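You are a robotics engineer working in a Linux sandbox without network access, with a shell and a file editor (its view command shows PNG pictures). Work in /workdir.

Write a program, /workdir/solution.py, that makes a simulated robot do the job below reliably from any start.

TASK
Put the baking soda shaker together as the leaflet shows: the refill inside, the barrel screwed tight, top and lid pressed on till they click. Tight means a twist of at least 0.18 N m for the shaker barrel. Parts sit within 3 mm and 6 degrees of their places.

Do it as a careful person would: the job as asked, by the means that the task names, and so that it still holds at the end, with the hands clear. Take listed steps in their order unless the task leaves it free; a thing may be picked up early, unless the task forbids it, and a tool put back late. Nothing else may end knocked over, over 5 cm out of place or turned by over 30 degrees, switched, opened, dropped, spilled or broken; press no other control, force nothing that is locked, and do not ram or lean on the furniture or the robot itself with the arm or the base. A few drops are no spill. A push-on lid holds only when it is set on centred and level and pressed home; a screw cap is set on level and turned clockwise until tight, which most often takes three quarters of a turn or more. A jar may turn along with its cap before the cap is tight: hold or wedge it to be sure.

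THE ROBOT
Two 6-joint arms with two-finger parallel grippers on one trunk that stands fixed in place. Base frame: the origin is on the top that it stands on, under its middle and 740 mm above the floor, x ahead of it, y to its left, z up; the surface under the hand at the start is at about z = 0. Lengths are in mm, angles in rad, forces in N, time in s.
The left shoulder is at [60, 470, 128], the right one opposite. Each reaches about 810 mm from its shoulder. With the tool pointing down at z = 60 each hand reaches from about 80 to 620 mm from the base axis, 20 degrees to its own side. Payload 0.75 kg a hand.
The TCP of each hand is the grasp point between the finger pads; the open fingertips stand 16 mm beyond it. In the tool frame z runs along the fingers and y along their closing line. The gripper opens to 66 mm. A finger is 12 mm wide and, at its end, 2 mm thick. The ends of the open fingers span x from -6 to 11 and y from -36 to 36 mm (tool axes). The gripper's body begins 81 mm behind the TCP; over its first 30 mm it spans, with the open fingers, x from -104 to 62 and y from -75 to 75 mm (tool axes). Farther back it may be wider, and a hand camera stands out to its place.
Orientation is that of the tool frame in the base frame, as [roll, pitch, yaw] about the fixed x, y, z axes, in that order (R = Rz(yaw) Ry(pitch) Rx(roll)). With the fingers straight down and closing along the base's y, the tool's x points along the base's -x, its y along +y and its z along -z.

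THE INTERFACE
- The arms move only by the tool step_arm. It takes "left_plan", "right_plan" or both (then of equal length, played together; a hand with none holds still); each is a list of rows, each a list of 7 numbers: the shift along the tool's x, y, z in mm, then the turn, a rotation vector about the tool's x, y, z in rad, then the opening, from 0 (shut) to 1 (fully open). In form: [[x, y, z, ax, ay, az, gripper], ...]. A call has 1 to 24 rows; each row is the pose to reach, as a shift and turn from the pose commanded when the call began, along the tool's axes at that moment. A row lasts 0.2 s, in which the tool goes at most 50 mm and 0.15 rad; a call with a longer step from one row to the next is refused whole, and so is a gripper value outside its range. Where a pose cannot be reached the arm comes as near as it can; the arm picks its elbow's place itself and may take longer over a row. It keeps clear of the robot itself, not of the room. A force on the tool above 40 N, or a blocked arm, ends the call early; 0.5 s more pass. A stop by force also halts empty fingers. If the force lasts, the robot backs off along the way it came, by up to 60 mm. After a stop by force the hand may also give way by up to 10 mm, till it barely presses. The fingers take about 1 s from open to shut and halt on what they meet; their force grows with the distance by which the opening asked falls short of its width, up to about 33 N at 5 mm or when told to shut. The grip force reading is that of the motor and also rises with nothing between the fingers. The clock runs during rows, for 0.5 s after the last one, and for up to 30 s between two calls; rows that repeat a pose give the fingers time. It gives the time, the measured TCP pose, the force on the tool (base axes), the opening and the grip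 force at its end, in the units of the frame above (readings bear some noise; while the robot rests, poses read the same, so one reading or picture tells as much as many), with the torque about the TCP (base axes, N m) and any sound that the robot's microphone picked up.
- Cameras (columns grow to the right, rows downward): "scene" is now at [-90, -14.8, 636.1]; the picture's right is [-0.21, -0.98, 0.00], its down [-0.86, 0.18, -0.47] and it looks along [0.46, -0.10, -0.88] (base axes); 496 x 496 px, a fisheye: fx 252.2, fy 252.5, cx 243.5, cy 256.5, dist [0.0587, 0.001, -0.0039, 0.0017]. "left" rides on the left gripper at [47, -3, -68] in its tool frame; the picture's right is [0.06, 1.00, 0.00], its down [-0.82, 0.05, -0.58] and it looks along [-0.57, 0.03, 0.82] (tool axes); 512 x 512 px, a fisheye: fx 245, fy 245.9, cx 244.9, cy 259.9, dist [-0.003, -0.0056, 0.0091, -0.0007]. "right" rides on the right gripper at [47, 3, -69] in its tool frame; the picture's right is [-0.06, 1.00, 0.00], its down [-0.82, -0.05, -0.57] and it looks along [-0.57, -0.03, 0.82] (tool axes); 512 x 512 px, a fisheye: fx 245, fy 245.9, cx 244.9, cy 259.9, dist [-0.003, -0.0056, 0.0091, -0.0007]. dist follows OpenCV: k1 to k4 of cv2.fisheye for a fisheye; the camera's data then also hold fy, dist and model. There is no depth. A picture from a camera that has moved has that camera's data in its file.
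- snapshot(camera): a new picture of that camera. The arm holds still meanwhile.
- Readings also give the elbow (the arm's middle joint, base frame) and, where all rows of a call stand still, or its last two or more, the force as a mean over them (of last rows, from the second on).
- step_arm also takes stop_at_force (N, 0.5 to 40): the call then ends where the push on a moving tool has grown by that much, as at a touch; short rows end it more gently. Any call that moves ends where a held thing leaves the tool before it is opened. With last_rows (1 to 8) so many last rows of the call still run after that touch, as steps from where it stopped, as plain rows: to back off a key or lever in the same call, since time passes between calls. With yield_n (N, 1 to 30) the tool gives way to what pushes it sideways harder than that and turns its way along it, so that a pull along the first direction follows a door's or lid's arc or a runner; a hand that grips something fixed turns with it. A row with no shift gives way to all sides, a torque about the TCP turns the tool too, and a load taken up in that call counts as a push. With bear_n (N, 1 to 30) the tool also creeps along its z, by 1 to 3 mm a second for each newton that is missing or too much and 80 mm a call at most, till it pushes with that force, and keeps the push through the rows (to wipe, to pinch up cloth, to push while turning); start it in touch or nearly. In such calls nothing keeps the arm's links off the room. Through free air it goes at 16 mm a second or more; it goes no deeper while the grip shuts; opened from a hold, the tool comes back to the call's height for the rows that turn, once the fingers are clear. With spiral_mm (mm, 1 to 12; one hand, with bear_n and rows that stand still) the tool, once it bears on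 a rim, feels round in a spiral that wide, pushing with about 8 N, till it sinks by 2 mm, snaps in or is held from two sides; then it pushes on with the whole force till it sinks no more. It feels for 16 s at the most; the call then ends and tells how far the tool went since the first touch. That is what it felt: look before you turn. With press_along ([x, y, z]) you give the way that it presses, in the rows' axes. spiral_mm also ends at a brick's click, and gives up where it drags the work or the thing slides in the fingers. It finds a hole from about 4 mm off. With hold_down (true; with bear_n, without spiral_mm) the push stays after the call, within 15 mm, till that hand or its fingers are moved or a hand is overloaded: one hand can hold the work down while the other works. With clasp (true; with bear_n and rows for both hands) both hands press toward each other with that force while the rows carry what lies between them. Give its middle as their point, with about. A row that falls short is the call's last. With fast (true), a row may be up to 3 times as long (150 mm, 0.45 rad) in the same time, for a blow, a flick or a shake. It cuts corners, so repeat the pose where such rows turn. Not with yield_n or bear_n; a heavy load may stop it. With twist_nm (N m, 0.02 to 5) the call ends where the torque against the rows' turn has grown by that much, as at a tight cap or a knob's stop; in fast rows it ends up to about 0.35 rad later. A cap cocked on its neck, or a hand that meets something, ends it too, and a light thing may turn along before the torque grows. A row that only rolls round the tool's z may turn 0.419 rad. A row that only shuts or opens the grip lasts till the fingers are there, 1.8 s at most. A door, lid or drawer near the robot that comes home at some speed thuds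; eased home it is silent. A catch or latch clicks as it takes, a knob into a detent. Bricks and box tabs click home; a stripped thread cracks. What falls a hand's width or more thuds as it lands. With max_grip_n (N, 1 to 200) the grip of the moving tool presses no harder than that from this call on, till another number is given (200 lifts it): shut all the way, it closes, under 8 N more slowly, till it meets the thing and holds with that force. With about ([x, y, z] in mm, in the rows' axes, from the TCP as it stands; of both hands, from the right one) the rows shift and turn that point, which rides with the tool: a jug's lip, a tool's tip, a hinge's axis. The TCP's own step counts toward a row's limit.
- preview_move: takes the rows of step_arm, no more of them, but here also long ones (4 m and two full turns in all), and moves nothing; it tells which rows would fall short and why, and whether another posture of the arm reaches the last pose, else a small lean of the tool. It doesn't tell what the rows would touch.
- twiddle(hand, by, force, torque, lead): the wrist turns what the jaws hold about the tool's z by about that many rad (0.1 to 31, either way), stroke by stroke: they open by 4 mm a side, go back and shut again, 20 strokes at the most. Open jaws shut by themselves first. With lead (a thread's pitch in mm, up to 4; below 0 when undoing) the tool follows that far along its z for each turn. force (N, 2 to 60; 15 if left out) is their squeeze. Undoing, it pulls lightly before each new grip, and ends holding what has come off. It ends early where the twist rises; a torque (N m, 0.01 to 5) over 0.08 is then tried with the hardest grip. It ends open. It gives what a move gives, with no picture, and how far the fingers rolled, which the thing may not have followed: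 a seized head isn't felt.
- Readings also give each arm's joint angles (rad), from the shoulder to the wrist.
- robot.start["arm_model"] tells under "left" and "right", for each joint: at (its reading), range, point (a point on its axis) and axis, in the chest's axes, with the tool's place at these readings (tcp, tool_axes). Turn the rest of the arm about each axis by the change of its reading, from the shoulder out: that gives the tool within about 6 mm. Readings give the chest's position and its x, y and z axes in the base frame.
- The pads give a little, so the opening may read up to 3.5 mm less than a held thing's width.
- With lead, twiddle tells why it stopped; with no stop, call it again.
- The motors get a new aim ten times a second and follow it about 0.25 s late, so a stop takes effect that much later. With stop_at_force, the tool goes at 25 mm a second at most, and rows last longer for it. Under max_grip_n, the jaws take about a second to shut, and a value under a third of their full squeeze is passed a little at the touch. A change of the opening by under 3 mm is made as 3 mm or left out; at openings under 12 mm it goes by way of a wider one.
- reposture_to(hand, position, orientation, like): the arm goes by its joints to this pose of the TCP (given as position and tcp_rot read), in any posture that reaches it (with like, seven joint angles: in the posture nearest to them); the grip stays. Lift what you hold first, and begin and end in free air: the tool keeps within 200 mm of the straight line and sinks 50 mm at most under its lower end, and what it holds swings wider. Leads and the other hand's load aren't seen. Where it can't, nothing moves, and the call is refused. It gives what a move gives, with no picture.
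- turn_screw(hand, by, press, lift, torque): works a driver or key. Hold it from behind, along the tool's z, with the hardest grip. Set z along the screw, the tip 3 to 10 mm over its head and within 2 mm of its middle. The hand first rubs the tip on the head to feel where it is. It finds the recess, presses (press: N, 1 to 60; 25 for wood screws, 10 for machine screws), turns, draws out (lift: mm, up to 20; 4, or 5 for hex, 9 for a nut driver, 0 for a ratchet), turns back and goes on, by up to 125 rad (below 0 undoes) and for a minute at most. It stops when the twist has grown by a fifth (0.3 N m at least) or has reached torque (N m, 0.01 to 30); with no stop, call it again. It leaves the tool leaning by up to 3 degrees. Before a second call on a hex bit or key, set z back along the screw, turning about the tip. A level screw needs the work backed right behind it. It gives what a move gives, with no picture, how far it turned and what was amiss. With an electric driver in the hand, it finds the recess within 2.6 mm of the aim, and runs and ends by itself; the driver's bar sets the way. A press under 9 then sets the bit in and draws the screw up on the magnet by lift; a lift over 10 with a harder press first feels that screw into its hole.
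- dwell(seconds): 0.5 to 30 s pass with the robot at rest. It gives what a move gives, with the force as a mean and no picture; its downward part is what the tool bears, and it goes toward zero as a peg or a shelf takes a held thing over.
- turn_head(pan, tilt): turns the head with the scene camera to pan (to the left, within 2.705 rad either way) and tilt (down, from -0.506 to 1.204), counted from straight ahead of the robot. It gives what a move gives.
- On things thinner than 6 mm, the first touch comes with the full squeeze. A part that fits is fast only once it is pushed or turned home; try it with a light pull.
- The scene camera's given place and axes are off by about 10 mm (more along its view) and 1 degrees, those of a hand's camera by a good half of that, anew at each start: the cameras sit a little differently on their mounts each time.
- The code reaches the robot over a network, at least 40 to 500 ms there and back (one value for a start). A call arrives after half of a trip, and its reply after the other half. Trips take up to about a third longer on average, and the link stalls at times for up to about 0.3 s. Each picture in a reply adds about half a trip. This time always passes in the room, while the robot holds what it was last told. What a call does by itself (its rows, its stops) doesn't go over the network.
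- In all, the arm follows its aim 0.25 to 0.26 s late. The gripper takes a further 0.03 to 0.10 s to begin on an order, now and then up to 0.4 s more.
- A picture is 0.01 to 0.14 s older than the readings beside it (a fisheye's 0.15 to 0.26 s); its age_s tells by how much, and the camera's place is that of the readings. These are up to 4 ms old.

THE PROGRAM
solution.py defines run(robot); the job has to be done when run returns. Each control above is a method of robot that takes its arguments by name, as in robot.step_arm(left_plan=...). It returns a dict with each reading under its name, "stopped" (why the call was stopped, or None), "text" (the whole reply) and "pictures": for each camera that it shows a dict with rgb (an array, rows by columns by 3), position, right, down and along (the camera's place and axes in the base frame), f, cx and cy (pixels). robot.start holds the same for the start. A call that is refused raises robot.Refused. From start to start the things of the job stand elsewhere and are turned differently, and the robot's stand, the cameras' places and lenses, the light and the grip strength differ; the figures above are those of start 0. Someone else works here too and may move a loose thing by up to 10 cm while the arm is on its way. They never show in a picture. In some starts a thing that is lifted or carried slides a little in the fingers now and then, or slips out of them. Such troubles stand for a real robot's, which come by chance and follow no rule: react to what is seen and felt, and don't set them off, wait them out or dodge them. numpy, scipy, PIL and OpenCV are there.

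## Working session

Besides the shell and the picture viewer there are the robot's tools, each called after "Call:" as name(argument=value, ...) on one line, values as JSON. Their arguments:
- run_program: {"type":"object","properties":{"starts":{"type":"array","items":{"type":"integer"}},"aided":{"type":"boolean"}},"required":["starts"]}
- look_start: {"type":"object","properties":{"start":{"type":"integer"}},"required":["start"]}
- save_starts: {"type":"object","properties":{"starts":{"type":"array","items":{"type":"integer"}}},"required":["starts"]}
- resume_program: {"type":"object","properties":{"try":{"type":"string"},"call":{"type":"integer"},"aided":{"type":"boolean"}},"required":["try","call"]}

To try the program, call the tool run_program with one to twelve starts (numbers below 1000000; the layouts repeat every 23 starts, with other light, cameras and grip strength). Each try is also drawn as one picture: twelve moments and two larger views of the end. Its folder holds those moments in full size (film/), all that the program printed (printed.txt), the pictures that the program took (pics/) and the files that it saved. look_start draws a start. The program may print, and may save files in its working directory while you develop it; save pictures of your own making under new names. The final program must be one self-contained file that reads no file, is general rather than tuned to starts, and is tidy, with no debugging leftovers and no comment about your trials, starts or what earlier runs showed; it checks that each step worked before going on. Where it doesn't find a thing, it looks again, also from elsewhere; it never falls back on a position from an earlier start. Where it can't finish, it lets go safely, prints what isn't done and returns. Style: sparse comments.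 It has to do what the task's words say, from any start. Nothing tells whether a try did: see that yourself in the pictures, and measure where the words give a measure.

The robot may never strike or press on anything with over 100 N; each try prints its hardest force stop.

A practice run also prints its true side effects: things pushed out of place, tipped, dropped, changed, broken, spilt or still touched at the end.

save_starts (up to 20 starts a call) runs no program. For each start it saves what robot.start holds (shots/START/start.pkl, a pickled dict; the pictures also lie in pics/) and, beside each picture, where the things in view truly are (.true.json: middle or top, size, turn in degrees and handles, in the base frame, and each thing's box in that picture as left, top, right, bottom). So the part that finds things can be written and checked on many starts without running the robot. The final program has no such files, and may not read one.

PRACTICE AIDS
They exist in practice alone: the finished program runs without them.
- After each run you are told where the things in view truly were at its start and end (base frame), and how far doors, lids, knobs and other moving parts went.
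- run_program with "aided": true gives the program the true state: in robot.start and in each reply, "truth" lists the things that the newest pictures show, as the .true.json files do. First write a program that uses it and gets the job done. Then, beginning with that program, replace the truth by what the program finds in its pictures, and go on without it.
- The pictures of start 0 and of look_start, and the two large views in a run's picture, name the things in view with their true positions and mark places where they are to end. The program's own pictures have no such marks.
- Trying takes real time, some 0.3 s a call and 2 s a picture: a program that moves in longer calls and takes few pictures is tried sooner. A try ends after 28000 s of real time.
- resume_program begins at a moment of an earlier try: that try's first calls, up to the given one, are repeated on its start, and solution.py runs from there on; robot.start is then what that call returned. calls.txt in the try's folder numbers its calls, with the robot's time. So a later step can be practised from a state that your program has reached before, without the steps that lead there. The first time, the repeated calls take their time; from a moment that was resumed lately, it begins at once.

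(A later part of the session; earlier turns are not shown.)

```bash
cd /workdir; cat src/c_arm.py
```

```text
class Failed(Exception):
    pass


class Dropped(Failed):
    pass


# Edges of one finger in the tool frame, with y counted from the half opening: far edge, tip, outer edge.
FINGER_EDGES = np.array([[[-1.1, -0.06, 15.9], [-22.5, 5.97, -42.0]],
                         [[7.0, -0.07, 16.4], [-1.5, -0.07, 16.2]],
                         [[8.9, 2.67, 15.3], [16.8, 20.2, -24.3]]])
JOINTS = [0, 1, 3, 4, 5, 6]
SAG = np.array([0.0, -14.0, -12.0, 0.0, 1.0, 0.0]) / 1000
STICK = np.array([3.5, 11.0, 9.0, 3.0, 5.0, 2.5]) / 1000
SLACK = np.array([5.0, 10.0]) / 1000
STIFFNESS = 300e3
# Likely errors of an arm's readings: six joint offsets, shift and tilt of the tool, shift of the base.
ERRORS = np.array([0.01, 0.012, 0.012, 0.045, 0.035, 0.06, 0.4, 0.4, 0.004, 0.004, 15.0, 15.0, 2.0])
NOMINAL = np.zeros(len(ERRORS))


def finger_edges(width):
    points, tangents = [], []
    for side in (1, -1):
        for (a, b), count, outward in zip(FINGER_EDGES, (24, 8, 18), (-1, -1, 1)):
            points.append((np.linspace(a, b, count) + [0, width / 2, 0]) * [1, side, 1])
            tangents.append(np.tile(unit(b - a) * [1, side, 1] * side * outward, (count, 1)))
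    return np.concatenate(points), np.concatenate(tangents)


class Arm:
    """One arm, with a model of its joints that is corrected by what its camera sees."""

    def __init__(self, robot, side):
        self.robot, self.side = robot, side
        self.sign = 1 if side == 'left' else -1
        model, chest = robot.start['arm_model'][side], np.array(robot.start['chest position'])
        self.q0 = np.array(model['at'])[JOINTS]
        self.limits = np.array(model['range'])[JOINTS]
        self.pivots = np.array(model['point'])[JOINTS] + chest
        self.axes = unit(np.array(model['axis'])[JOINTS])
        self.tool0 = np.array(model['tcp']) + chest, rot(rotvec(np.array(model['tool_axes']).T))
        self.shoulder = self.pivots[1]
        self.errors, self.trim, self.stick = NOMINAL, np.zeros(6), STICK
        self.grip = 1.0
        self.heard = ''
        self.mount = None
        self.read(robot.start)
        self.aim = self.reading

    def forward(self, q, errors=None):
        errors = self.errors if errors is None else errors
        R, t, axes, pivots = np.eye(3), errors[10:], [], []
        for axis, pivot, turn in zip(self.axes, self.pivots, rot(self.axes * (q + errors[:6] - self.q0)[:, None])):
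            axes.append(R @ axis)
            pivots.append(R @ pivot + t)
            t, R = t + R @ (pivot - turn @ pivot), R @ turn
        p, R, axes = R @ self.tool0[0] + t, R @ self.tool0[1], np.array(axes)
        p = p + R[:, :2] @ errors[6:8]
        return p, R @ rot([*errors[8:10], 0]), np.vstack([np.cross(axes, p - np.array(pivots)).T, axes.T])

    def inverse(self, p, R, q, errors=None):
        for _ in range(30):
            p_now, R_now, J = self.forward(q, errors)
            miss = np.r_[p - p_now, rotvec(R @ R_now.T)]
            if norm(miss[:3]) + 300 * norm(miss[3:]) < 0.005:
                return q
            step = np.linalg.lstsq(J, miss, rcond=None)[0]
            q = q + step * min(1, 0.3 / abs(step).max())
        return None

    def bearing(self, p):
        return np.arctan2(p[1] - self.shoulder[1], p[0] - self.shoulder[0])

    def allows(self, q, margin=0.1):
        return q is not None and (abs(q - self.limits.mean(1)) < np.ptp(self.limits, axis=1) / 2 - margin).all() \
            and q[2] > 0.3 + margin and q[4] > 0.2 + margin

    def posture(self, p, R, margin=0.15):
        """Joint angles for a pose in the usual elbow-up posture, or None if it is out of reach."""
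        bearing = self.bearing(p - 200 * R[:, 2])
        roll = rotvec(R @ (swing(-UP, R[:, 2]) @ downward(bearing)).T) @ -R[:, 2]
        q = self.inverse(p, R, np.array([bearing * self.axes[0, 2], 0.1, 1.6, 0, 1.4, roll * np.sign(self.axes[5, 2])]))
        return q if self.allows(q, margin) else None

    def read(self, reply):
        self.reply = reply
        self.reading = np.array(reply[self.side + '_position']), Rotation.from_euler('xyz', reply[self.side + '_tcp_rot']).as_matrix()
        self.width = reply[self.side + '_width']
        self.force = np.array(reply[self.side + '_ft_force'])
        self.torque = np.array(reply[self.side + '_ft_torque'])
        q = np.array(reply[self.side + '_joint angles'])[JOINTS]
        exact = self.inverse(*self.reading, q, NOMINAL)
        self.q = q if exact is None else exact
        self.p, self.R, _ = self.forward(self.q)
        self.heard += ' '.join(line for line in reply['text'].split('\n') if line.startswith('heard'))

    def lead(self, q, way=0, push=0):
        """The commanded pose that brings the joints to q against weight and friction, pushing down with push."""
        p, _, J = self.forward(q)
        load = np.ones(6)
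        load[1] = norm((p - self.shoulder)[:2]) / 450
        return self.forward(q + load * (SAG + way * self.stick) + self.trim - push * J[2] / STIFFNESS, NOMINAL)[:2]

    def play(self, poses, **options):
        """Sends commanded poses; False if the call ended early."""
        for first in range(0, len(poses), 24):
            p0, R0 = self.aim
            part = poses[first:first + 24]
            rows = [[*map(float, R0.T @ (p - p0)), *map(float, rotvec(R0.T @ R)), self.grip] for p, R in part]
            reply = self.robot.step_arm(**{self.side + '_plan': rows}, **options)
            self.read(reply)
            self.aim = part[-1]
            if reply['stopped'] or 'out of reach' in reply['text']:
                nearest = min(part, key=lambda pose: norm(rotvec(pose[1].T @ self.reading[1])))
                self.aim = nearest if 'twist_nm' in options and 'measured one' not in reply['text'] else self.reading
                if 'left the tool' in reply['text']:
                    raise Dropped('it slipped out of the fingers')
                return False
        return True

    def follow(self, path, pushes=0, rest=0, **options):
        """Plays a path of joint angles that begins at the present ones."""
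        poses = [self.aim]
        ways = np.clip(np.diff(path, axis=0) * (len(path) - 1) / 0.001, -1, 1)
        for q, way, push in zip(path[1:], ways, np.broadcast_to(pushes, len(ways))):
            (p0, R0), (p, R) = poses[-1], self.lead(q, way, push)
            shift, twist = p - p0, rotvec(R0.T @ R)
            count = int(max(norm(shift) / 49, norm(twist) / 0.148)) + 1
            poses += [(p0 + shift * k / count, R0 @ rot(twist * k / count)) for k in range(1, count + 1)]
        done = self.play(poses[1:] + poses[-1:] * rest, **options)
        TRACE('move', side=self.side, start=path[0], want=path[-1], got=self.q, way=way, push=push, err=self.p - self.forward(path[-1])[0], F=self.force)  #dbg
        return done

    def line(self, p, R, step=35.0, start=None, goal=None):
        """Joint angles along a straight line; given those at its end, the tool turns as the joints would turn it."""
        path = [self.q if start is None else start]
        p0, R0, _ = self.forward(path[0])
        twist = rotvec(R0.T @ R)
        turn = norm(twist) if goal is None else max(norm(twist), abs(goal - path[0])[[3, 5]].max())
        count = int(max(norm(p - p0) / step, turn / 0.11)) + 1
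        for share in np.arange(1, count + 1) / count:
            R = R0 @ rot(twist * share) if goal is None else self.forward(path[0] + (goal - path[0]) * share)[1]
            path.append(self.inverse(p0 + (p - p0) * share, R, path[-1]))
            if not self.allows(path[-1], 0.0):
                return None

    def move(self, p, R=None, step=35.0, lever=TIP, free=True):
        """Goes straight to a pose. The wrist stands in for turns of base and shoulder too small to beat their friction."""
        R = self.R if R is None else R
        path = self.line(p, R, step)
        if path is None:
            raise Failed(f'the {self.side} hand cannot reach {np.round(p)}')
        spared = (self.q - path)[:, :2] * (abs(self.q - path)[:, :2].max(0) < SLACK)
        J = self.forward(path[-1])[2]
        J = J[:3] + np.cross(J[3:].T, lever * R[:, 2]).T
        path[:, :2] += spared
        path[:, 2:5] -= np.linalg.solve(J[:, 2:5], J[:, :2] @ spared.T).T
        if not self.follow(path, rest=int(norm(p - self.p) > 10 * (len(path) - 1))):
            raise Failed(f'the {self.side} hand was stopped')
        self.miss = path[-1] - self.q, np.sign(path[-1] - path[-2])
        if free:
            self.learn()

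    def learn(self):
        """Adapts to what the last move, made in free air, fell short by."""
        miss, way = self.miss
        self.trim = np.clip(self.trim + 0.25 * miss, -0.02, 0.02)
        self.stick = np.clip(self.stick + 0.08 * way * miss, 0.5 * STICK, 2 * STICK)

    def settle(self, p, R, side=0.7, height=2.0, tries=3, lever=TIP, **options):
        for _ in range(tries):
            self.move(p, R, lever=lever, **options)
            miss = R.T @ (p - self.p + lever * (R - self.R)[:, 2])
            if norm(miss[:2]) < side and abs(miss[2]) < height:
                break

    def jump(self, q):
        """Goes by the joints through free air, which also makes the commanded pose known again."""
        p, R = self.lead(q)
        euler = Rotation.from_matrix(R).as_euler('xyz')
        self.read(self.robot.reposture_to(hand=self.side, position=p.tolist(), orientation=euler.tolist(), like=np.insert(q, 2, 0).tolist()))
        self.aim = p, R

    def tune(self, sightings, body):
        """Fits the errors of the readings to views of a body, each as joint angles and its pose in the tool frame."""
        def misses(x):
            rows = [x]
            for q, seen in sightings:
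                p, R, _ = self.forward(q, x * ERRORS)
                rows += [(p + R @ seen.top - body.top) / [0.3, 0.3, 0.6], (R @ seen.axis - body.axis)[:2] / 0.012]
            return np.concatenate(rows)
        result = least_squares(misses, self.errors / ERRORS, loss='soft_l1', f_scale=1.5)
        self.errors = result.x * ERRORS
        self.p, self.R, _ = self.forward(self.q)
        SAY('tune', self.side, self.errors * np.where(ERRORS < 1, 1000, 1), '\n', result.fun[len(ERRORS):].reshape(-1, 5).T)  #dbg
        return np.percentile(abs(result.fun), 80) < 3

    def set_grip(self, width, force=200):
        self.grip = float(np.clip(width / OPEN, 0, 1))
        for _ in range(4):
            before = self.width
            self.play([self.aim], max_grip_n=force)
            if abs(self.width - before) < 0.3 or abs(self.width - width) < 2:
                break

    def calibrate(self):
        """Finds the camera's place on the hand from the outline of the open fingers."""
        view = View(self.robot.snapshot(camera=self.side)['pictures'][self.side])
        view.eye, view.R = self.R.T @ (view.eye - self.p), self.R.T @ view.R
        given = view.R
        points, tangents = finger_edges(self.width)
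        grey = view.image.mean(2)
        soft = cv2.GaussianBlur(np.log(grey + 10), (0, 0), 2)
        normals = view.normals(points, tangents)[1]
        line = np.arange(-21, 21.1, 1.5)
        shifts = np.stack(np.meshgrid(line[2:-2], line[4:-4], line), -1).reshape(-1, 3)
        pixels = view.pixel(points[::2] - shifts[:, None])
        rise = view.sample(pixels + 3 * normals[::2], soft) - view.sample(pixels - 3 * normals[::2], soft)
        view.eye = view.eye + shifts[np.minimum(rise, 0.8).mean(1).argmax()]
        for reach in (4, 3, 2, 1.5, 1, 1):
            pixels, normals = view.normals(points, tangents)
            offsets, contrast = view.nearest_edges(pixels, normals, reach, grey)
            slopes = view.slopes(points, normals)
            J = -np.hstack([slopes, np.cross(points - view.eye, slopes)])
            JW = J.T * (np.clip(contrast / 0.1, 0, 1) / (1 + (2 * offsets / reach) ** 2))
            hold = np.diag([0, 0, 0, 2500, 2500, 2500])
            step = np.linalg.solve(JW @ J + hold, JW @ offsets - hold[:, 3:] @ rotvec(view.R @ given.T))
            view.eye, view.R = view.eye + step[:3], rot(step[3:]) @ view.R
        self.mount = view.eye, view.R
        return np.mean((abs(offsets) < 0.6) & (contrast > 0.05)) > 0.8

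    def look(self):
        view = View(self.robot.snapshot(camera=self.side)['pictures'][self.side])
        self.place_camera(view)
        TRACE('look', side=self.side, view=view, p=self.p, R=self.R, width=self.width, mount=self.mount, q=self.q, errors=self.errors)  #dbg
        return view

    def place_camera(self, view):
        view.eye, view.R = self.p + self.R @ self.mount[0], self.R @ self.mount[1]
        mask = np.zeros(view.rgb.shape[:2], np.uint8)
        points = view.pixel(finger_edges(self.width)[0] @ self.R.T + self.p)
        for finger in (points[:50], points[50:]):
            far, tip, outer = finger[:24], finger[24:32], finger[32:]
            wide = np.sign(outer[-1, 0] - tip[0, 0]) * 400
            polygon = np.vstack([far[::-1], tip[::-1], outer, outer[-1] + [wide, -15], [outer[-1, 0] + wide, 600], [far[-1, 0], 600]])
            cv2.fillPoly(mask, [np.round(polygon).astype(np.int32)], 1)
        view.fingers = cv2.dilate(mask, np.ones((7, 7), np.uint8)), self.p, self.R[:, 1], self.width

    def to_tool(self, body):
        return body.moved(-self.R.T @ self.p, self.R.T)

    def from_tool(self, body):
        return body.moved(self.p, self.R)
```

```bash
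cd /workdir; cat src/e_job.py
```

```text
@dataclass(frozen=True)
class Hold:
    """Height of the gripped point on a part's axis, how far the fingertips reach beyond it, and the width there."""
    height: float
    depth: float
    width: float
    force: float = 200
    inside: bool = False

    @property
    def opening(self):
        return self.width - 8 if self.inside else OPEN


HOLDS = {'cup': Hold(52, 6, 50.6, 20), 'refill': Hold(72, 9, 42.7, 9), 'seal': Hold(7, 3, 45.5, inside=True),
         'barrel': Hold(48, 10, 52.5), 'band': Hold(26, 5, 45.5, inside=True), 'sieve': Hold(11.5, 2.7, 53, 12),
         'top': Hold(15, 6, 59.6, 25), 'lid': Hold(7.5, 4, 49.6, 25)}
# Side play of the parts in the shaker, and for each the parts that it has to pass, with the height of its foot there.
PLAY = {'refill': 1.0, 'seal': 0.8, 'barrel': 0.2, 'band': 0.8, 'sieve': 0.8, 'top': 0.2, 'lid': 0.2}
GATES = {'refill': [('cup', 58, 2.0)], 'seal': [('refill', 82, 1.8), ('cup', 58, 1.3)],
         'barrel': [('refill', 87, 3.0), ('refill', 74, 1.8), ('cup', 58, 1.0)], 'band': [('barrel', 106, 1.5)],
         'sieve': [('barrel', 106, 2.0)], 'top': [('sieve', 113.6, 1.0)], 'lid': [('top', 124, 1.0)]}
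POSTS = np.array([[0.0, 0.0], [60.0, 470.0], [60.0, -470.0]])
PAD = 2.0


@cache
def hand_points(opening=OPEN):
    fingers = [[x, side * y, TIP - t] for t in np.linspace(0, 97, 12) for x in (-6 - 0.32 * t, 2, 11 + 0.15 * t)
               for y in (opening / 2 + 1, min(opening / 2 + 3 + 0.45 * t, 75)) for side in (1, -1)]
    body = [[x, y, z] for x in np.linspace(-104, 62, 12) for y in np.linspace(-75, 75, 11) for z in (-81, -115)]
    camera = [[x, y, -52] for x in np.linspace(28, 76, 5) for y in np.linspace(-25, 25, 5)]
    return np.array(fingers + body + camera)


def grip_point(body, R):
    hold = HOLDS[body.name]
    return body.at(hold.height) - R @ [0 if body.name == 'barrel' else PAD, 0, TIP - hold.depth]


def hover_point(body, R, gap):
    p = grip_point(body, R)
    return p - R[:, 2] * (TIP - ((body.hull() - p) @ R[:, 2]).min() + gap)


class Job:
    def __init__(self, robot):
        self.robot = robot
        self.arms = [Arm(robot, side) for side in ('left', 'right')]
        self.parts, self.board = {}, None
        self.held = None
        self.site, self.cup, self.count = None, None, 0

    @property
    def stack(self):
        return [Body(name, self.cup.at(SHAPES[name].seat), self.cup.axis) for name in ORDER[:self.count]]

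    @property
    def carried(self):
        return self.arm.from_tool(self.held)

    # Getting about

    def outline(self, opening=None):
        hand = hand_points(opening or round(self.arm.width))
        return hand if self.held is None else np.vstack([hand, self.held.hull()])

    def room(self, p, R, without=None):
        """Distance of the hand, and of what it holds, from everything but the top that the parts stand on."""
        local = self.outline(without and HOLDS[without].opening)
        points = local @ R.T + p
        bodies = [body for body in [*self.parts.values(), *self.stack] if body.name != without]
        gaps = [body.distance(points).min() for body in bodies if norm((body.middle - p)[:2]) < 260]
        floor = points[local[:, 2] < -50, 2].min() - BOARD_TOP
        return min(floor, norm(points[:, None, :2] - POSTS).min() - 45, *gaps)

    def travel(self, p, R):
        """Rises as far as needed, crosses over and comes down to the pose."""
        arm = self.arm
        goal = arm.posture(p, R, 0.05)
        if goal is None:
            raise Failed(f'the {arm.side} hand cannot reach {np.round(p)}')
        lowest = self.outline()
        best = None
        for height in range(50, 260, 20):
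            first, last = np.r_[arm.p[:2], max(arm.p[2], height)], np.r_[p[:2], max(p[2], height)]
            for bow in (0, 90):
                start = arm.inverse(first, arm.R, arm.q)
                if not arm.allows(start, 0.0):
                    continue
                middle = (first + last) / 2 + [bow, 0, 0]
                path = arm.line(middle, R, 45, start, (start + goal) / 2)
                rest = None if path is None else arm.line(last, R, 45, path[-1], goal)
                if rest is not None:
                    path = np.vstack([path, rest[1:]])
                    poses = [arm.forward(q)[:2] for q in path]
                    room = min(min(self.room(*pose), (lowest @ pose[1][2]).min() + pose[0][2] - BOARD_TOP) for pose in poses)
                    if best is None or room > best[0] + 2:
                        best = room, first, path
            if best and best[0] > 20:
                break
        if best is None or best[0] < 0:
            raise Failed(f'no free way to {np.round(p)}')
        _, first, path = best
        SAY('travel', arm.side, p, 'room', best[0], 'z', first[2], len(path))  #dbg
        if first[2] > arm.p[2] + 3:
            arm.move(first, step=25)
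        if not arm.follow(np.vstack([arm.q, path[1:]]), rest=1):
            raise Failed(f'the {arm.side} hand was stopped on its way')
        arm.move(p, R)

    def park(self):
        arm = self.arm
        p, R = np.array([300.0, 470.0 * arm.sign, 230.0]), downward(0.0)
        if norm(arm.p - p) > 30:
            self.travel(p, R)
        arm.jump(arm.posture(p, R))

    def use(self, arm):
        if arm is not self.arm:
            self.park()
            self.arm = arm

    def survey(self):
        self.park()
        self.board, self.parts = find_parts(self.robot, ORDER[self.count:], self.stack)

    # Picking up and putting down

    def best_grip(self, body, arms):
        edge = self.board.outward(body.middle) * (-48 < self.board.inside(body.middle) < 8)
        options = []
        for arm in arms:
            if abs(body.axis[2]) < 0.5:
                level = unit(np.cross(UP, body.axis))
                ways = [(-rot(-level * lean) @ body.axis, sign * level, abs(lean - 0.95)) for lean in (0.8, 0.95, 1.1) for sign in (1, -1)]
                turns = [(np.column_stack([np.cross(y, z), y, z]), 10 * cost) for z, y, cost in ways]
            else:
                turns = [(swing(UP, body.axis) @ downward(arm.bearing(body.foot) + roll) @ rot([0, lean, 0]), 2 * abs(roll) + 50 * abs(lean))
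                         for roll in np.arange(-2.6, 2.61, 0.2) for lean in (0, -0.3, 0.3, -0.5, 0.5)]
            for R, cost in turns:
                p = grip_point(body, R)
                room = self.room(p, R, body.name)
                cost += 25 * abs(R[:, 1] @ edge) + 40 * abs(R[2, 1]) + 0.03 * norm(p - arm.shoulder)
                options.append((min(room, 22) + 2 * min(room, 8) - cost, room, arm, R))
        for _, room, arm, R in sorted(options, key=lambda option: -option[0]):
            if room > -3 and all(arm.posture(p, R) is not None for p in (grip_point(body, R), hover_point(body, R, 45))):
                SAY('grip plan', body.name, arm.side, 'room', room, 'lean', angle(-R[:, 2], body.axis), 'q', arm.posture(grip_point(body, R), R))  #dbg
                return arm, R
        raise Failed(f'no way to grip the {body.name}')

    def find(self, guesses, shift, tilt):
        view = self.arm.look()
        fit = max((locate(view, [guess], shift, tilt) for guess in guesses), key=lambda fit: fit.merit)
        SAY('  find', fit.body.name, fit.matches[0], 'moved', fit.body.top - guesses[0].top, 'ang', angle(fit.body.axis, guesses[0].axis), 'tool', self.arm.to_tool(fit.body).foot, TRUE(fit.body.name))  #dbg
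        if fit.matches[0] < 0.4:
            raise Failed(f'the {fit.body.name} is not where it was')
        return fit.body

    def pick(self, name):
        surveyed, hold = self.parts[name], HOLDS[name]
        arm, R = self.best_grip(surveyed, self.arms)
        self.use(arm)
        self.travel(hover_point(surveyed, R, 35), R)
        guesses = [surveyed]
        if -36 < self.board.inside(surveyed.middle) < 10 and surveyed.axis[2] > 0.5:
            edge = np.cross(UP, self.board.outward(surveyed.middle))
            guesses = [surveyed.moved(0, rot(edge * lean) @ swing(surveyed.axis, UP), surveyed.top) for lean in (0, 0.2, 0.35)]
        body = self.find(guesses, 10, 4)
        if angle(body.axis, surveyed.axis) > 8:
            surveyed = self.parts[name] = body.moved(surveyed.top - body.top)
            _, R = self.best_grip(surveyed, [arm])
            self.travel(hover_point(body, R, 35), R)
        axis = surveyed.axis
        arm.grip = hold.opening / OPEN
        for gap in (10, 6):
            R, axis = swing(axis, body.axis) @ R, body.axis
            arm.settle(hover_point(body, R, gap), R, side=1.0 if gap < 10 else 9, height=4)
            body = self.find([body], 2, 2)
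        for _ in range(4):
            arm.move(grip_point(body, R), R, step=6, free=False)
            body = self.find([body], 1.2, 1)
            miss = (grip_point(body, arm.R) - arm.p) @ arm.R
            if abs(miss[0]) < 1.5 and abs(miss[1]) < 1.2 and abs(miss[2]) < min(1.0 + hold.depth / 5, 2.5):
                break
        SAY('  miss', miss)  #dbg
        arm.set_grip(hold.width + 9 if hold.inside else 0, hold.force)
        SAY('gripped', name, arm.width, arm.reply[arm.side + '_grip_force'])  #dbg
        held = arm.to_tool(body)
        self.held = held.moved(-held.at(hold.height) * [0, 1, 0], swing(held.axis, unit(held.axis * [1, 0, 1])), held.at(hold.height))
        del self.parts[name]
        arm.move(arm.p + 32 * UP, step=10)
        self.see_held(arm.look(), 1.5)

    def see_held(self, view, size, screens=()):
        arm, hold = self.arm, HOLDS[self.held.name]
        fit = locate(view, [self.carried], size * np.array([1, 0.2, 1.4]), size * np.array([0.3, 1.4, 0.1]), screens,
                     R=arm.R, pivot=self.carried.at(hold.height))
        self.held = arm.to_tool(fit.body)
        SAY('  held', self.held.name, fit.matches[0], 'foot', self.held.foot, 'axis', np.degrees(self.held.axis[:2]), 'w', arm.width)  #dbg
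        if abs(arm.width - hold.width) > 6 or fit.matches[0] < 0.3 and not screens:
            raise Dropped(f'the {self.held.name} is no longer in the fingers')

    def carry_pose(self, foot, axis, R):
        R = swing(R @ self.held.axis, axis) @ R
        return foot - R @ self.held.foot, R

    def free_spot(self, body):
        """A place on the board, clear of the other parts and of where the shaker is built."""
        spots = np.stack(np.meshgrid(np.arange(200, 460, 15), np.arange(-440, 441, 15), [BOARD_TOP]), -1).reshape(-1, 3)
        gaps = [norm((spots - other.middle)[:, :2]) for other in self.parts.values()] + [norm(spots - self.site) - 40]
        reach = norm((spots - self.arm.shoulder)[:, :2])
        score = np.minimum(np.min(gaps, 0), 115) - 0.08 * norm(spots - body.middle) - np.maximum(abs(reach - 360) - 110, 0)
        return spots[np.argmax(score - 1000 * (self.board.inside(spots) < 50))]

    def put_down(self, spot):
        arm, name = self.arm, self.held.name
        level = self.carry_pose(spot, UP, arm.R)[1]
        options = []
        for yaw in np.arange(-np.pi, np.pi, 0.2):
            p, R = self.carry_pose(spot, UP, rot(UP * yaw) @ level)
            q = arm.posture(p, R)
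            if q is not None and arm.posture(p + 60 * UP, R) is not None:
                options.append((min(self.room(p, R), 25) - 2 * abs(q[5]) - 4 * abs(q[3]), p, R))
        if not options:
            raise Failed(f'no way to put the {name} down')
        _, p, R = max(options, key=lambda option: option[0])
        self.travel(p + 25 * UP, R)
        self.see_held(arm.look(), 1.5)
        p, R = self.carry_pose(spot, UP, R)
        arm.move(p + 8 * UP, R, step=8)
        for _ in range(8):
            height = arm.p[2]
            arm.move(np.r_[p[:2], height - 6], R, step=3, free=False)
            SAY('  down', self.carried.foot, arm.force)  #dbg
            if arm.p[2] > height - 1.5 and self.carried.foot[2] < BOARD_TOP + 8:
                break
        body = self.carried
        self.release(body, 20)
        self.parts[name] = Body(name, np.r_[body.foot[:2], BOARD_TOP], UP)

    def release(self, body, gap):
        """Opens the fingers and draws them back till they are clear of the body."""
        arm = self.arm
        name, self.held = self.held.name, None
        arm.set_grip(arm.width - 4 if HOLDS[name].inside else OPEN)
        if name == 'seal' and body.name != name:
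            arm.set_grip(52)
        back = TIP - ((body.hull() - arm.p) @ arm.R[:, 2]).min() + gap
        arm.move(arm.p - max(back, 0) * arm.R[:, 2], step=10, free=False)

    # The place for the shaker

    def choose_site(self):
        """A place that both hands reach, and the parts that have to be cleared from it."""
        best = None
        for x in range(200, 301, 10):
            for y in range(-60, 61, 10):
                site = np.array([x, y, BOARD_TOP])
                reach = max(norm((site - arm.shoulder)[:2]) for arm in self.arms)
                gaps = {name: norm((body.middle - site)[:2]) - (90 if name in ORDER[1:4] else 122)
                        for name, body in self.parts.items() if name != 'cup'}
                blocking = [name for name, gap in gaps.items() if gap < 0]
                cost = 40 * len(blocking) + 0.2 * reach - 0.3 * min(15, *(gap for gap in gaps.values() if gap >= 0))
                if reach < 525 and self.board.inside(site) > 42 and (best is None or cost < best[0]):
                    best = cost, site, blocking
        SAY('site', best)  #dbg
        return best[1:]

    def tune(self, arm):
        """Looks at the standing cup from all round, to learn the errors of this arm's readings."""
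        self.use(arm)
        sightings, cup, bearing = [], self.cup, arm.bearing(self.cup.foot)
        for roll, back, side, gap in ((-1.5, 15, 0, 35), (-1.5, 55, 0, 12), (0, 0, 0, 8), (0, 75, 0, 5), (0, 45, 40, 25), (0, 45, -40, 25),
                                      (0, 40, 0, 70), (1.5, 0, 0, 15), (1.5, 50, 0, 15)):
            R = downward(bearing + roll * arm.sign)
            p = cup.top + R @ [back, side, -TIP - gap]
            if arm.posture(p, R) is not None and self.room(p, R, 'cup') > 12:
                self.travel(p, R) if not sightings else arm.move(p, R)
                cup = self.find([cup], *((3, 1.5) if sightings else (10, 4)))
                sightings.append((arm.q, arm.to_tool(cup)))
        if len(sightings) < 4 or not arm.tune(sightings, self.cup):
            raise Failed(f'the {arm.side} camera does not make out the cup')

    def set_cup(self):
        self.site, blocking = self.choose_site()
        for name in blocking:
            self.pick(name)
            self.put_down(self.free_spot(self.carried))
        self.pick('cup')
        self.put_down(self.site)
        self.survey()
        self.cup = self.parts.pop('cup')
        self.count = 1
        for arm in self.arms[::-1]:
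            self.tune(arm)

    # Building it

    def see_stack(self, view, shift):
        self.cup = Body('cup', self.cup.top * [1, 1, 0] + BOARD_TOP * UP, UP)
        stack = self.stack
        own = [(PLAY.get(body.name, 0.01), 0.4, 0.2) for body in stack]
        fit = locate(view, stack, [shift, shift, 0.7], 0.4, [] if self.held is None else [self.carried], own=own)
        SAY('  stack', np.round(fit.matches, 2).tolist(), 'moved', (fit.bodies[0].top - self.cup.top) @ self.arm.R, 'cup', fit.bodies[0].foot, np.degrees(fit.bodies[0].axis[:2]), 'side', np.array([norm(across(b.foot - fit.bodies[0].foot, self.cup.axis)) for b in fit.bodies]))  #dbg
        self.cup = fit.bodies[0]
        return fit

    def level(self, body):
        return (body.foot - self.cup.foot) @ self.cup.axis

    def lower(self, centre, level, **options):
        """Brings the held part's foot to a level over the cup's foot, on the upright line through centre."""
        foot = centre + self.cup.axis * (level - (centre - self.cup.foot) @ self.cup.axis)
        self.arm.move(*self.carry_pose(foot, unit(self.cup.axis + UP), self.arm.R), lever=self.held.foot[2], **options)

    def thread(self, target, level, play):
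        """Centres the held part just over the target and lowers it, again and again till it has entered."""
        arm, goal = self.arm, level + 4
        for _ in range(24):
            self.lower(self.centres[target], goal, step=12 if goal > level else 3, free=False)
            view = arm.look()
            self.see_held(view, 0.6, self.stack)
            self.centres = {body.name: body.top for body in self.see_stack(view, 0.6).bodies}
            gap, off = self.level(self.carried) - level, across(self.carried.foot - self.centres[target], self.cup.axis)
            SAY('  gate', target, 'goal', goal - level, 'gap', gap, 'off', off @ arm.R, 'F', arm.force, REL(self.held.name))  #dbg
            if gap < -2.2:
                return
            if goal > level and gap > 1.5:
                arm.learn()
            if goal > level:
                goal = level + (-4.5 if norm(off) < play + 0.5 else 3)
            else:
                goal = level + (gap - 5 if norm(off) < 0.7 * play and goal > level - 5 else 3)
        raise Failed(f'the {self.held.name} does not go over the {target}')

    def sink(self):
        """Lowers the held part till it rests on something."""
        seat, centre = self.held.shape.seat, self.carried.foot
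        for _ in range(6):
            level = self.level(self.carried)
            self.lower(centre, max(level - 25, min(seat, level - 5)), step=4, free=False)
            SAY('  sink', self.level(self.carried), 'F', self.arm.force, REL(self.held.name))  #dbg
            if self.level(self.carried) > level - 1.5 or self.level(self.carried) < seat + 0.5:
                break

    def upright_posture(self):
        """Joint angles that keep the held part at its level, upright and over the middle of the cup."""
        return self.arm.inverse(*self.carry_pose(self.cup.at(self.level(self.carried)), UP, self.arm.R), self.arm.q)

    def screw(self):
        arm = self.arm
        for stroke in range(5):
            q = self.upright_posture()
            arm.follow([arm.q, q, q, q], [0, 8, 16])
            rolls = np.arange(q[5], arm.limits[5, 0] + 0.2, -0.14)
            for first in range(0, len(rolls) - 1, 7):
                path = [np.r_[q[:5], roll] for roll in rolls[first:first + 8]]
                tight = not arm.follow(path, 16, twist_nm=0.3)
                self.robot.snapshot(camera='scene')  #dbg
                SAY('  screw', arm.q[5], 'level', self.level(self.carried), 'tilt', np.degrees(arm.R[:2, 2]), 'F', arm.force, 'T', arm.torque.tolist(), REL('barrel'), TRUE('barrel'), TRUE('cup'))  #dbg
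                if tight:
                    break
            arm.follow([arm.q] * 4, [10, 5, 0])
            if tight:
                return
            barrel = self.carried
            arm.set_grip(OPEN)
            held, self.held = self.held, None
            arm.follow([arm.q, np.r_[arm.q[:5], arm.q[5] + 2.7], np.r_[arm.q[:5], arm.limits[5, 1] - 0.25]], rest=1)
            for _ in range(2):
                barrel = self.find([barrel], 1.5, 1)
                R = swing(arm.R[:, 2], -UP) @ arm.R
                arm.settle(grip_point(barrel, R), R)
            arm.set_grip(0)
            self.see_stack(arm.look(), 1.5)
            self.held = arm.to_tool(barrel)
            self.see_held(arm.look(), 1, self.stack)
        raise Failed('the barrel does not get tight')

    def press(self):
        arm, push = self.arm, 0
        q = self.upright_posture()
        arm.heard = ''
        for force in (10, 16, 22, 28, 33):
            arm.follow([q] * 5, np.linspace(push, force, 4), rest=1)
            push = force
            self.robot.snapshot(camera='scene')  #dbg
            SAY('  press', force, 'level', self.level(self.carried), 'tilt', np.degrees(arm.R[:2, 2]), 'F', arm.force, arm.heard, REL(self.held.name), TRUE('cup'))  #dbg
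            if 'click' in arm.heard:
                break
        arm.follow([arm.q] * 4, np.linspace(push, 0, 4)[1:])

    def inspect(self):
        """Looks at the shaker from the side."""
        arm, top = self.arm, max((body.top for body in self.stack), key=lambda p: p[2])
        R = downward(arm.bearing(top))
        arm.grip = 1.0
        self.travel(top + R @ [75, 0, -TIP - 5], R)
        view = arm.look()
        fit = self.see_stack(view, 2.5)
        *below, part = fit.bodies
        fit = locate(view, [part], 3, 3, below)
        SAY('INSPECT', part.name, fit.matches[0], 'level', self.level(fit.body), 'ang', angle(fit.body.axis, self.cup.axis), 'off', norm(across(fit.body.foot - self.cup.foot, self.cup.axis)), REL(part.name), TRUE('cup'))  #dbg
        if fit.matches[0] < 0.3 or abs(self.level(fit.body) - part.shape.seat) > 4:
            raise Failed(f'the {part.name} is not seated')

    def add(self, name):
        if self.held is None:
            self.pick(name)
        CHECK(self, 'holding ' + name)  #dbg
        arm = self.arm
        if angle(self.held.axis, -UP) > 12:
            self.put_down(self.free_spot(self.carried))
            self.pick(name)
            arm = self.arm
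        height = max(self.level(body) + body.shape.height for body in self.stack)
        p, R = self.carry_pose(self.cup.at(height + 14), UP, downward(arm.bearing(self.cup.foot) + 1.8 * arm.sign))
        self.travel(p - 50 * R[:, 0], R)
        view = arm.look()
        self.see_held(view, 1.5)
        self.centres = {body.name: body.top for body in self.see_stack(view, 2.5).bodies}
        self.lower(self.centres[GATES[name][0][0]], height + 10)
        for gate in GATES[name]:
            self.thread(*gate)
        if name == 'band':
            self.lower(self.centres['barrel'], height + 4 + TIP - self.held.foot[2], step=5, free=False)
        elif name != 'seal':
            self.sink()
        if name == 'barrel':
            self.screw()
        if name in ('top', 'lid'):
            self.press()
        self.release(max([self.carried, *self.stack], key=lambda body: body.top[2]), 12)
        self.count += 1
        self.inspect()


def run(robot):
    job = RESUME(robot)  #dbg
    if job is None:  #dbg
        job = Job(robot)
        for arm in job.arms:
            arm.calibrate()
            arm.jump(arm.posture(np.array([300.0, 470.0 * arm.sign, 230.0]), downward(0.0)))
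        robot.turn_head(pan=0, tilt=1.2)
        job.survey()
    for name in ORDER[job.count:]:
        CHECK(job, name)  #dbg
        for attempt in range(3):
            try:
                job.set_cup() if name == 'cup' else job.add(name)
                break
            except Failed as error:
                SAY('FAILED', name, error)  #dbg
                if not (isinstance(error, Dropped) or 'not where' in str(error)) or attempt == 2:
                    raise
                job.arm.set_grip(OPEN)
                job.held = None
                job.arm.move(job.arm.p + 30 * UP)
                job.survey()
    job.park()
```

```bash
cd /workdir; cat dev/dbg.py dev/truth.py dev/build.py dev/lib.py dev/show.py dev/z.py dev/tr.py dev/mv.py; ls runs; ls runs/024*; ls runs/025*
```

```text
import pickle as _pickle, traceback as _tb, time as _time, zlib as _zlib
_LOG = []
_OUT = open('say.txt', 'w')
def TRACE(kind, **k):
    if 'view' in k:
        v = k.pop('view')
        if kind in ('look', 'scene'):
            v.index = sum(1 for e in _LOG if e['kind'] in ('look', 'scene'))
            k['pic'] = dict(png=cv2.imencode('.png', v.rgb)[1], f=v.focal[0], fy=v.focal[1], cx=v.centre[0], cy=v.centre[1], dist=v.dist, position=v.eye, right=v.R[:, 0], down=v.R[:, 1], along=v.R[:, 2])
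        k['index'] = getattr(v, 'index', None)
    for key, x in list(k.items()):
        if isinstance(x, (list, tuple)) and x and isinstance(x[0], Body): k[key] = [(b.name, b.foot, b.axis) for b in x]
    _LOG.append(dict(kind=kind, call=_Spy.n, **k))
def SAY(*a):
    with np.printoptions(precision=1, suppress=True, linewidth=200):
        (lambda *x: print(*x, file=_OUT, flush=True))(f'[{_Spy.n} {_Spy.t:.0f}s v{sum(1 for e in _LOG if e["kind"] in ("look", "scene")) - 1}]', *[round(float(x), 2) if isinstance(x, (float, np.floating)) else x for x in a])
def _plain(x):
    if isinstance(x, (Body, Board, Arm, Job)): return ('OBJ', type(x).__name__, {k: _plain(v) for k, v in x.__dict__.items() if k not in ('robot', 'reply')})
    if isinstance(x, View): return None
    if isinstance(x, dict): return {k: _plain(v) for k, v in x.items()}
    if isinstance(x, list): return [_plain(v) for v in x]
    return x
def _revive(x, robot):
    if isinstance(x, tuple) and len(x) == 3 and isinstance(x[0], str) and x[0] == 'OBJ':
        o = object.__new__(globals()[x[1]]); o.__dict__.update({k: _revive(v, robot) for k, v in x[2].items()})
        if x[1] in ('Arm', 'Job'): o.robot = robot; o.reply = robot.start
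        if x[1] == 'Job': o.arm = [a for a in o.arms if a.side == o.arm.side][0]
        return o
    if isinstance(x, dict): return {k: _revive(v, robot) for k, v in x.items()}
    if isinstance(x, list): return [_revive(v, robot) for v in x]
    return x
def CHECK(job, label):
    SAY('CHECK', label)
    _LOG.append(dict(kind='state', call=_Spy.n, label=label, state=_pickle.dumps((_plain(job), dict(_Spy.truth)))))
def RESUME(robot):
    if '_STATE' not in globals(): return None
    state, truth = _pickle.loads(_STATE)
    _Spy.truth.update({**truth, **_Spy.truth}); _Spy.n = _CALL
    return _revive(state, robot)
NAMES={'shaker cup':'cup','baking soda refill':'refill','shaker seal':'seal','grip band':'band','lump sieve':'sieve','shaker barrel':'barrel','sprinkler top':'top','shaker lid':'lid','shaker board':'board','shaker leaflet':'leaflet'}
LONG={b:a for a,b in NAMES.items()}
def TRUE(n):
    t = _Spy.truth.get(LONG[n])
    return f"T({t['centre'][0]:.0f},{t['centre'][1]:.0f},{t['centre'][2]:.0f} t{t['tilt']} y{t['yaw']:.0f})" if t else ''
def REL(n):
    a, b = _Spy.truth.get(LONG[n]), _Spy.truth.get(LONG['cup'])
    return f"R({a['centre'][0]-b['centre'][0]:.0f},{a['centre'][1]-b['centre'][1]:.0f},{a['centre'][2]-b['centre'][2]+29-SHAPES[n].height/2:.1f} t{a['tilt']})" if a and b else ''
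class _Spy:
    truth = {}
    n = 0; t = 0
    def __init__(s, robot): s._r = robot; s.start = robot.start; s.Refused = robot.Refused; s._truth(robot.start)
    def _truth(s, r):
        for t in r.get('truth') or []: s.truth[t['name']] = t
    def __getattr__(s, name):
        f = getattr(s._r, name)
        def call(**k):
            r = f(**k); _Spy.n += 1; _Spy.t = r.get('time_s', _Spy.t); s._truth(r)
            extra = [l for l in r['text'].split('\n') if not l.startswith(('time_s', 'left_', 'right_', 'chest', 'head', 'left joints', 'right joints', 'taken', 'stops so far', 'hardest press'))]
            if extra or r['stopped']: SAY('  <', name, extra or r['stopped'])
            _LOG.append(dict(kind='call', call=_Spy.n, name=name, args=k, reply={a: b for a, b in r.items() if a not in ('pictures', 'text')}))
            return r
        return call
_run = run
def run(robot):
    _Spy.truth.clear(); _LOG.clear(); _Spy.n = 0
    t0 = _time.time(); c0 = _time.process_time()
    try: _run(_Spy(robot))
    except Exception: SAY(_tb.format_exc()); print(_tb.format_exc()[-300:])
    finally:
        _pickle.dump(_LOG, open('log.pkl', 'wb')); print('real', round(_time.time() - t0), 'cpu', round(_time.process_time() - c0))
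def find_parts(robot, names, stack):
    robot.snapshot(camera='scene')
    b = robot.truth.get('shaker board') or dict(centre=[370, 30], yaw=-90)
    board = Board(np.array(b['centre'][:2], float), np.radians(b['yaw'] + 90))
    parts = {}
    for n in names:
        t = robot.truth[LONG[n]]; c = np.array(t['centre'], float)
        axis = UP if t['tilt'] < 3 else rot(np.cross(UP, board.outward(c)) * np.radians(t['tilt'])) @ UP
        parts[n] = Body(n, c - axis * SHAPES[n].height / 2, axis)
    return board, parts
import sys,glob
final='final' in sys.argv
extra=[a for a in sys.argv[1:] if a.endswith('.py')]
s=''.join(open(f).read() for f in sorted(glob.glob('/workdir/src/*.py')))
if final: s=''.join(l for l in s.splitlines(True) if not l.rstrip().endswith('#dbg'))
else: s+=''.join('\n'+open(f).read() for f in extra)+'\n'+open('/workdir/dev/dbg.py').read()
for a in sys.argv[1:]:
    if ':' in a:
        import pickle
        run,call=a.split(':'); run,_,st=run.partition('.')
        log=pickle.load(open(glob.glob(f'/workdir/runs/{int(run):03d}_start{st or "*"}')[0]+'/log.pkl','rb'))
        e=[e for e in log if e['kind']=='state' and e['call']==int(call)][-1]; print('resume at',e['label'])
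        s+=f"_CALL={call}\n_STATE={e['state']!r}\n"
open('/workdir/solution.py','w').write(s); compile(s,'solution.py','exec'); print(len(s.splitlines()),'lines')
import glob,pickle,sys,json
for _f in sorted(glob.glob('/workdir/src/*.py')): exec(compile(open(_f).read(),_f,'exec'))
def TRACE(*a,**k): pass
def SAY(*a): print(*a)
np.set_printoptions(suppress=True,linewidth=200,precision=1)
NAMES={'shaker cup':'cup','baking soda refill':'refill','shaker seal':'seal','grip band':'band','lump sieve':'sieve','shaker barrel':'barrel','sprinkler top':'top','shaker lid':'lid','shaker board':'board','shaker leaflet':'leaflet'}
def getlog(run):
    run,_,st=str(run).partition('.')
    if (run,st) not in _logs: _logs[run,st]=pickle.load(open(glob.glob(f'/workdir/runs/{int(run):03d}_start{st or "*"}')[0]+'/log.pkl','rb'))
    return _logs[run,st]
_logs={}
def getview(log,i):
    e=[e for e in log if e['kind'] in('look','scene')][i]; p=dict(e['pic']); p['rgb']=cv2.imdecode(p['png'],1); v=View(p)
    if e['kind']=='look':
        a=Arm.__new__(Arm); a.p,a.R,a.width,a.mount=e['p'],e['R'],e['width'],e['mount']; a.place_camera(v); v.arm=a
    v.e=e; return v
def B(l): return [Body(*x[:3]) for x in l]
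def draw(v,bodies,S=500,box=None,text='',screens=()):
    pts=[v.pixel(visible_edges(v,b,[*bodies,*screens],60)[0]) for b in bodies]
    if box is None:
        P=np.concatenate(pts+[np.zeros((0,2))])
        if len(P)<2: box=(0,0,512)
        else: mid=(P.min(0)+P.max(0))/2; h=int((P.max(0)-P.min(0)).max()/2+14); box=(int(mid[0])-h,int(mid[1])-h,2*h)
    x0,y0,w=box; k=S/w; M=np.array([[k,0,(0.5-x0)*k-0.5],[0,k,(0.5-y0)*k-0.5]])
    im=cv2.warpAffine(v.rgb,M,(S,S),flags=cv2.INTER_CUBIC); im=(255*(im/255.)**0.75).astype(np.uint8)
    for p,col in zip(pts,[(255,0,255),(0,255,0),(0,80,255),(255,128,0),(0,255,255)]*4):
        for q in p@M[:,:2].T+M[:,2]: cv2.circle(im,(int(q[0]*16),int(q[1]*16)),15,col,-1,cv2.LINE_AA,4)
    cv2.putText(im,text,(4,16),0,0.5,(0,0,0),3); cv2.putText(im,text,(4,16),0,0.5,(255,255,0),1)
    return im
def grid(ims,path='/tmp/a.png',cols=4):
    S=ims[0].shape[0]; cols=min(cols,len(ims)); rows=(len(ims)+cols-1)//cols; M=np.zeros((rows*S,cols*S,3),np.uint8)
    for i,im in enumerate(ims): M[i//cols*S:(i//cols+1)*S,i%cols*S:(i%cols+1)*S]=im
    cv2.imwrite(path,M[...,::-1])
def plot(series,title='',W=800,H=190):
    im=np.full((H,W,3),255,np.uint8); A=np.concatenate([np.asarray(s,float) for s in series]); lo,hi=A.min(),A.max(); hi+=1e-6; pad=0.08*(hi-lo); lo-=pad; hi+=pad
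    st=10**np.floor(np.log10((hi-lo)/3)); st*=1 if (hi-lo)/st<9 else 2 if (hi-lo)/st<16 else 5
    Y=lambda y:(H*(hi-np.asarray(y,float))/(hi-lo))
    for g in np.arange(np.ceil(lo/st),hi/st)*st: cv2.line(im,(0,int(Y(g))),(W,int(Y(g))),(220,220,220)); cv2.putText(im,'%g'%round(g,4),(0,int(Y(g))),0,0.35,(0,0,0))
    for s,c in zip(series,[(0,0,0),(255,0,0),(0,0,255),(0,150,0)]):
        P=np.stack([np.linspace(25,W-5,len(s)),Y(s)],1).astype(np.int32); cv2.polylines(im,[P],False,c,1,cv2.LINE_AA)
        for p in P: cv2.circle(im,tuple(map(int,p)),2,c,-1)
    cv2.putText(im,title,(W-150,14),0,0.5,(0,0,0)); im[-1]=0; return im
# usage: show.py RUN idx idx ... [full] [raw]  -> /tmp/a.png with fits drawn
import sys; sys.path.insert(0,'/workdir/dev')
from lib import *
log=getlog(sys.argv[1]); ims=[]; idx=[]
for a in sys.argv[2:]:
    if a[0].isdigit(): idx+=list(range(int(a.split('-')[0]),int(a.split('-')[-1])+1))
S=400 if len(idx)>6 else 560
for i in idx:
    v=getview(log,i); fits=[e for e in log if e['kind']=='fit' and e['index']==i]
    last={tuple(b[0] for b in e['bodies']):e for e in fits}
    bodies=[b for e in last.values() for b in B(e['bodies'])]
    ims.append(draw(v,[] if 'raw' in sys.argv else bodies,S,(0,0,512) if 'full' in sys.argv else None,f"v{i} "+' '.join('%.2f'%m for e in last.values() for m in e['matches'])))
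grid(ims,cols=4 if len(idx)>6 else 3)
import sys; sys.path.insert(0,'/workdir/dev')
from lib import *
ims=[]
for a in sys.argv[1:]:
    run,i,*n=a.split(':'); i=int(i)
    log=getlog(run); v=getview(log,i)
    e=[e for e in log if e['kind']=='fit' and e['index']==i and (not n or e['bodies'][0][0]==n[0])][-1]
    b=B(e['bodies'])
    P=np.concatenate([v.pixel(x.outline(v.eye)[0]) for x in b]); mid=(P.min(0)+P.max(0))/2; h=int((P.max(0)-P.min(0)).max()/2+10); box=(int(mid[0])-h,int(mid[1])-h,2*h)
    ims.append((draw(v,[],400,box,a),draw(v,b,400,box,' '.join('%.2f'%m for m in e['matches']))))
grid([a for a,b in ims]+[b for a,b in ims],cols=len(ims))
# usage: tr.py RUN first last name name...
import sys; sys.path.insert(0,'/workdir/dev')
from lib import *
log=getlog(sys.argv[1]); last=None; LONG={b:a for a,b in NAMES.items()}
for e in log:
    if e['kind']=='call' and int(sys.argv[2])<=e['call']<=int(sys.argv[3]):
        T={t['name']:t for t in e['reply'].get('truth') or []}
        s=' '.join(f"{n}{[int(x) for x in T[LONG[n]]['centre']]} t{T[LONG[n]]['tilt']} y{T[LONG[n]]['yaw']:.0f}" for n in sys.argv[4:] if LONG[n] in T)
        if s!=last and s: print(e['call'],e['name'],s)
        last=s
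import sys; sys.path.insert(0,'/workdir/dev')
from lib import *
log=getlog(sys.argv[1])
for e in log:
    if e['kind']=='move' and int(sys.argv[2])<=e['call']<=int(sys.argv[3]):
        f=lambda v:' '.join('%6.1f'%x for x in v)
        print(e['call'],'want',f((e['want']-e['start'])*1000),'| miss',f((e['got']-e['want'])*1000),'| err',f(e['err']))
003_start19
004_start19
005_start7
006_start10
007_start19
008_start19
009_start19
010_start19
011_start19
012_start19
013_start19
014_start19
014_start4
015_start11
015_start19
015_start4
016_start19
017_start19
018_start19
019_start19
020_start19
021_start19
022_start19
023_start19
024_start19
025_start19
calls.txt
film
film.png
log.pkl
pics
printed.txt
say.txt
solution.py
calls.txt
film
film.png
log.pkl
pics
printed.txt
say.txt
solution.py
```

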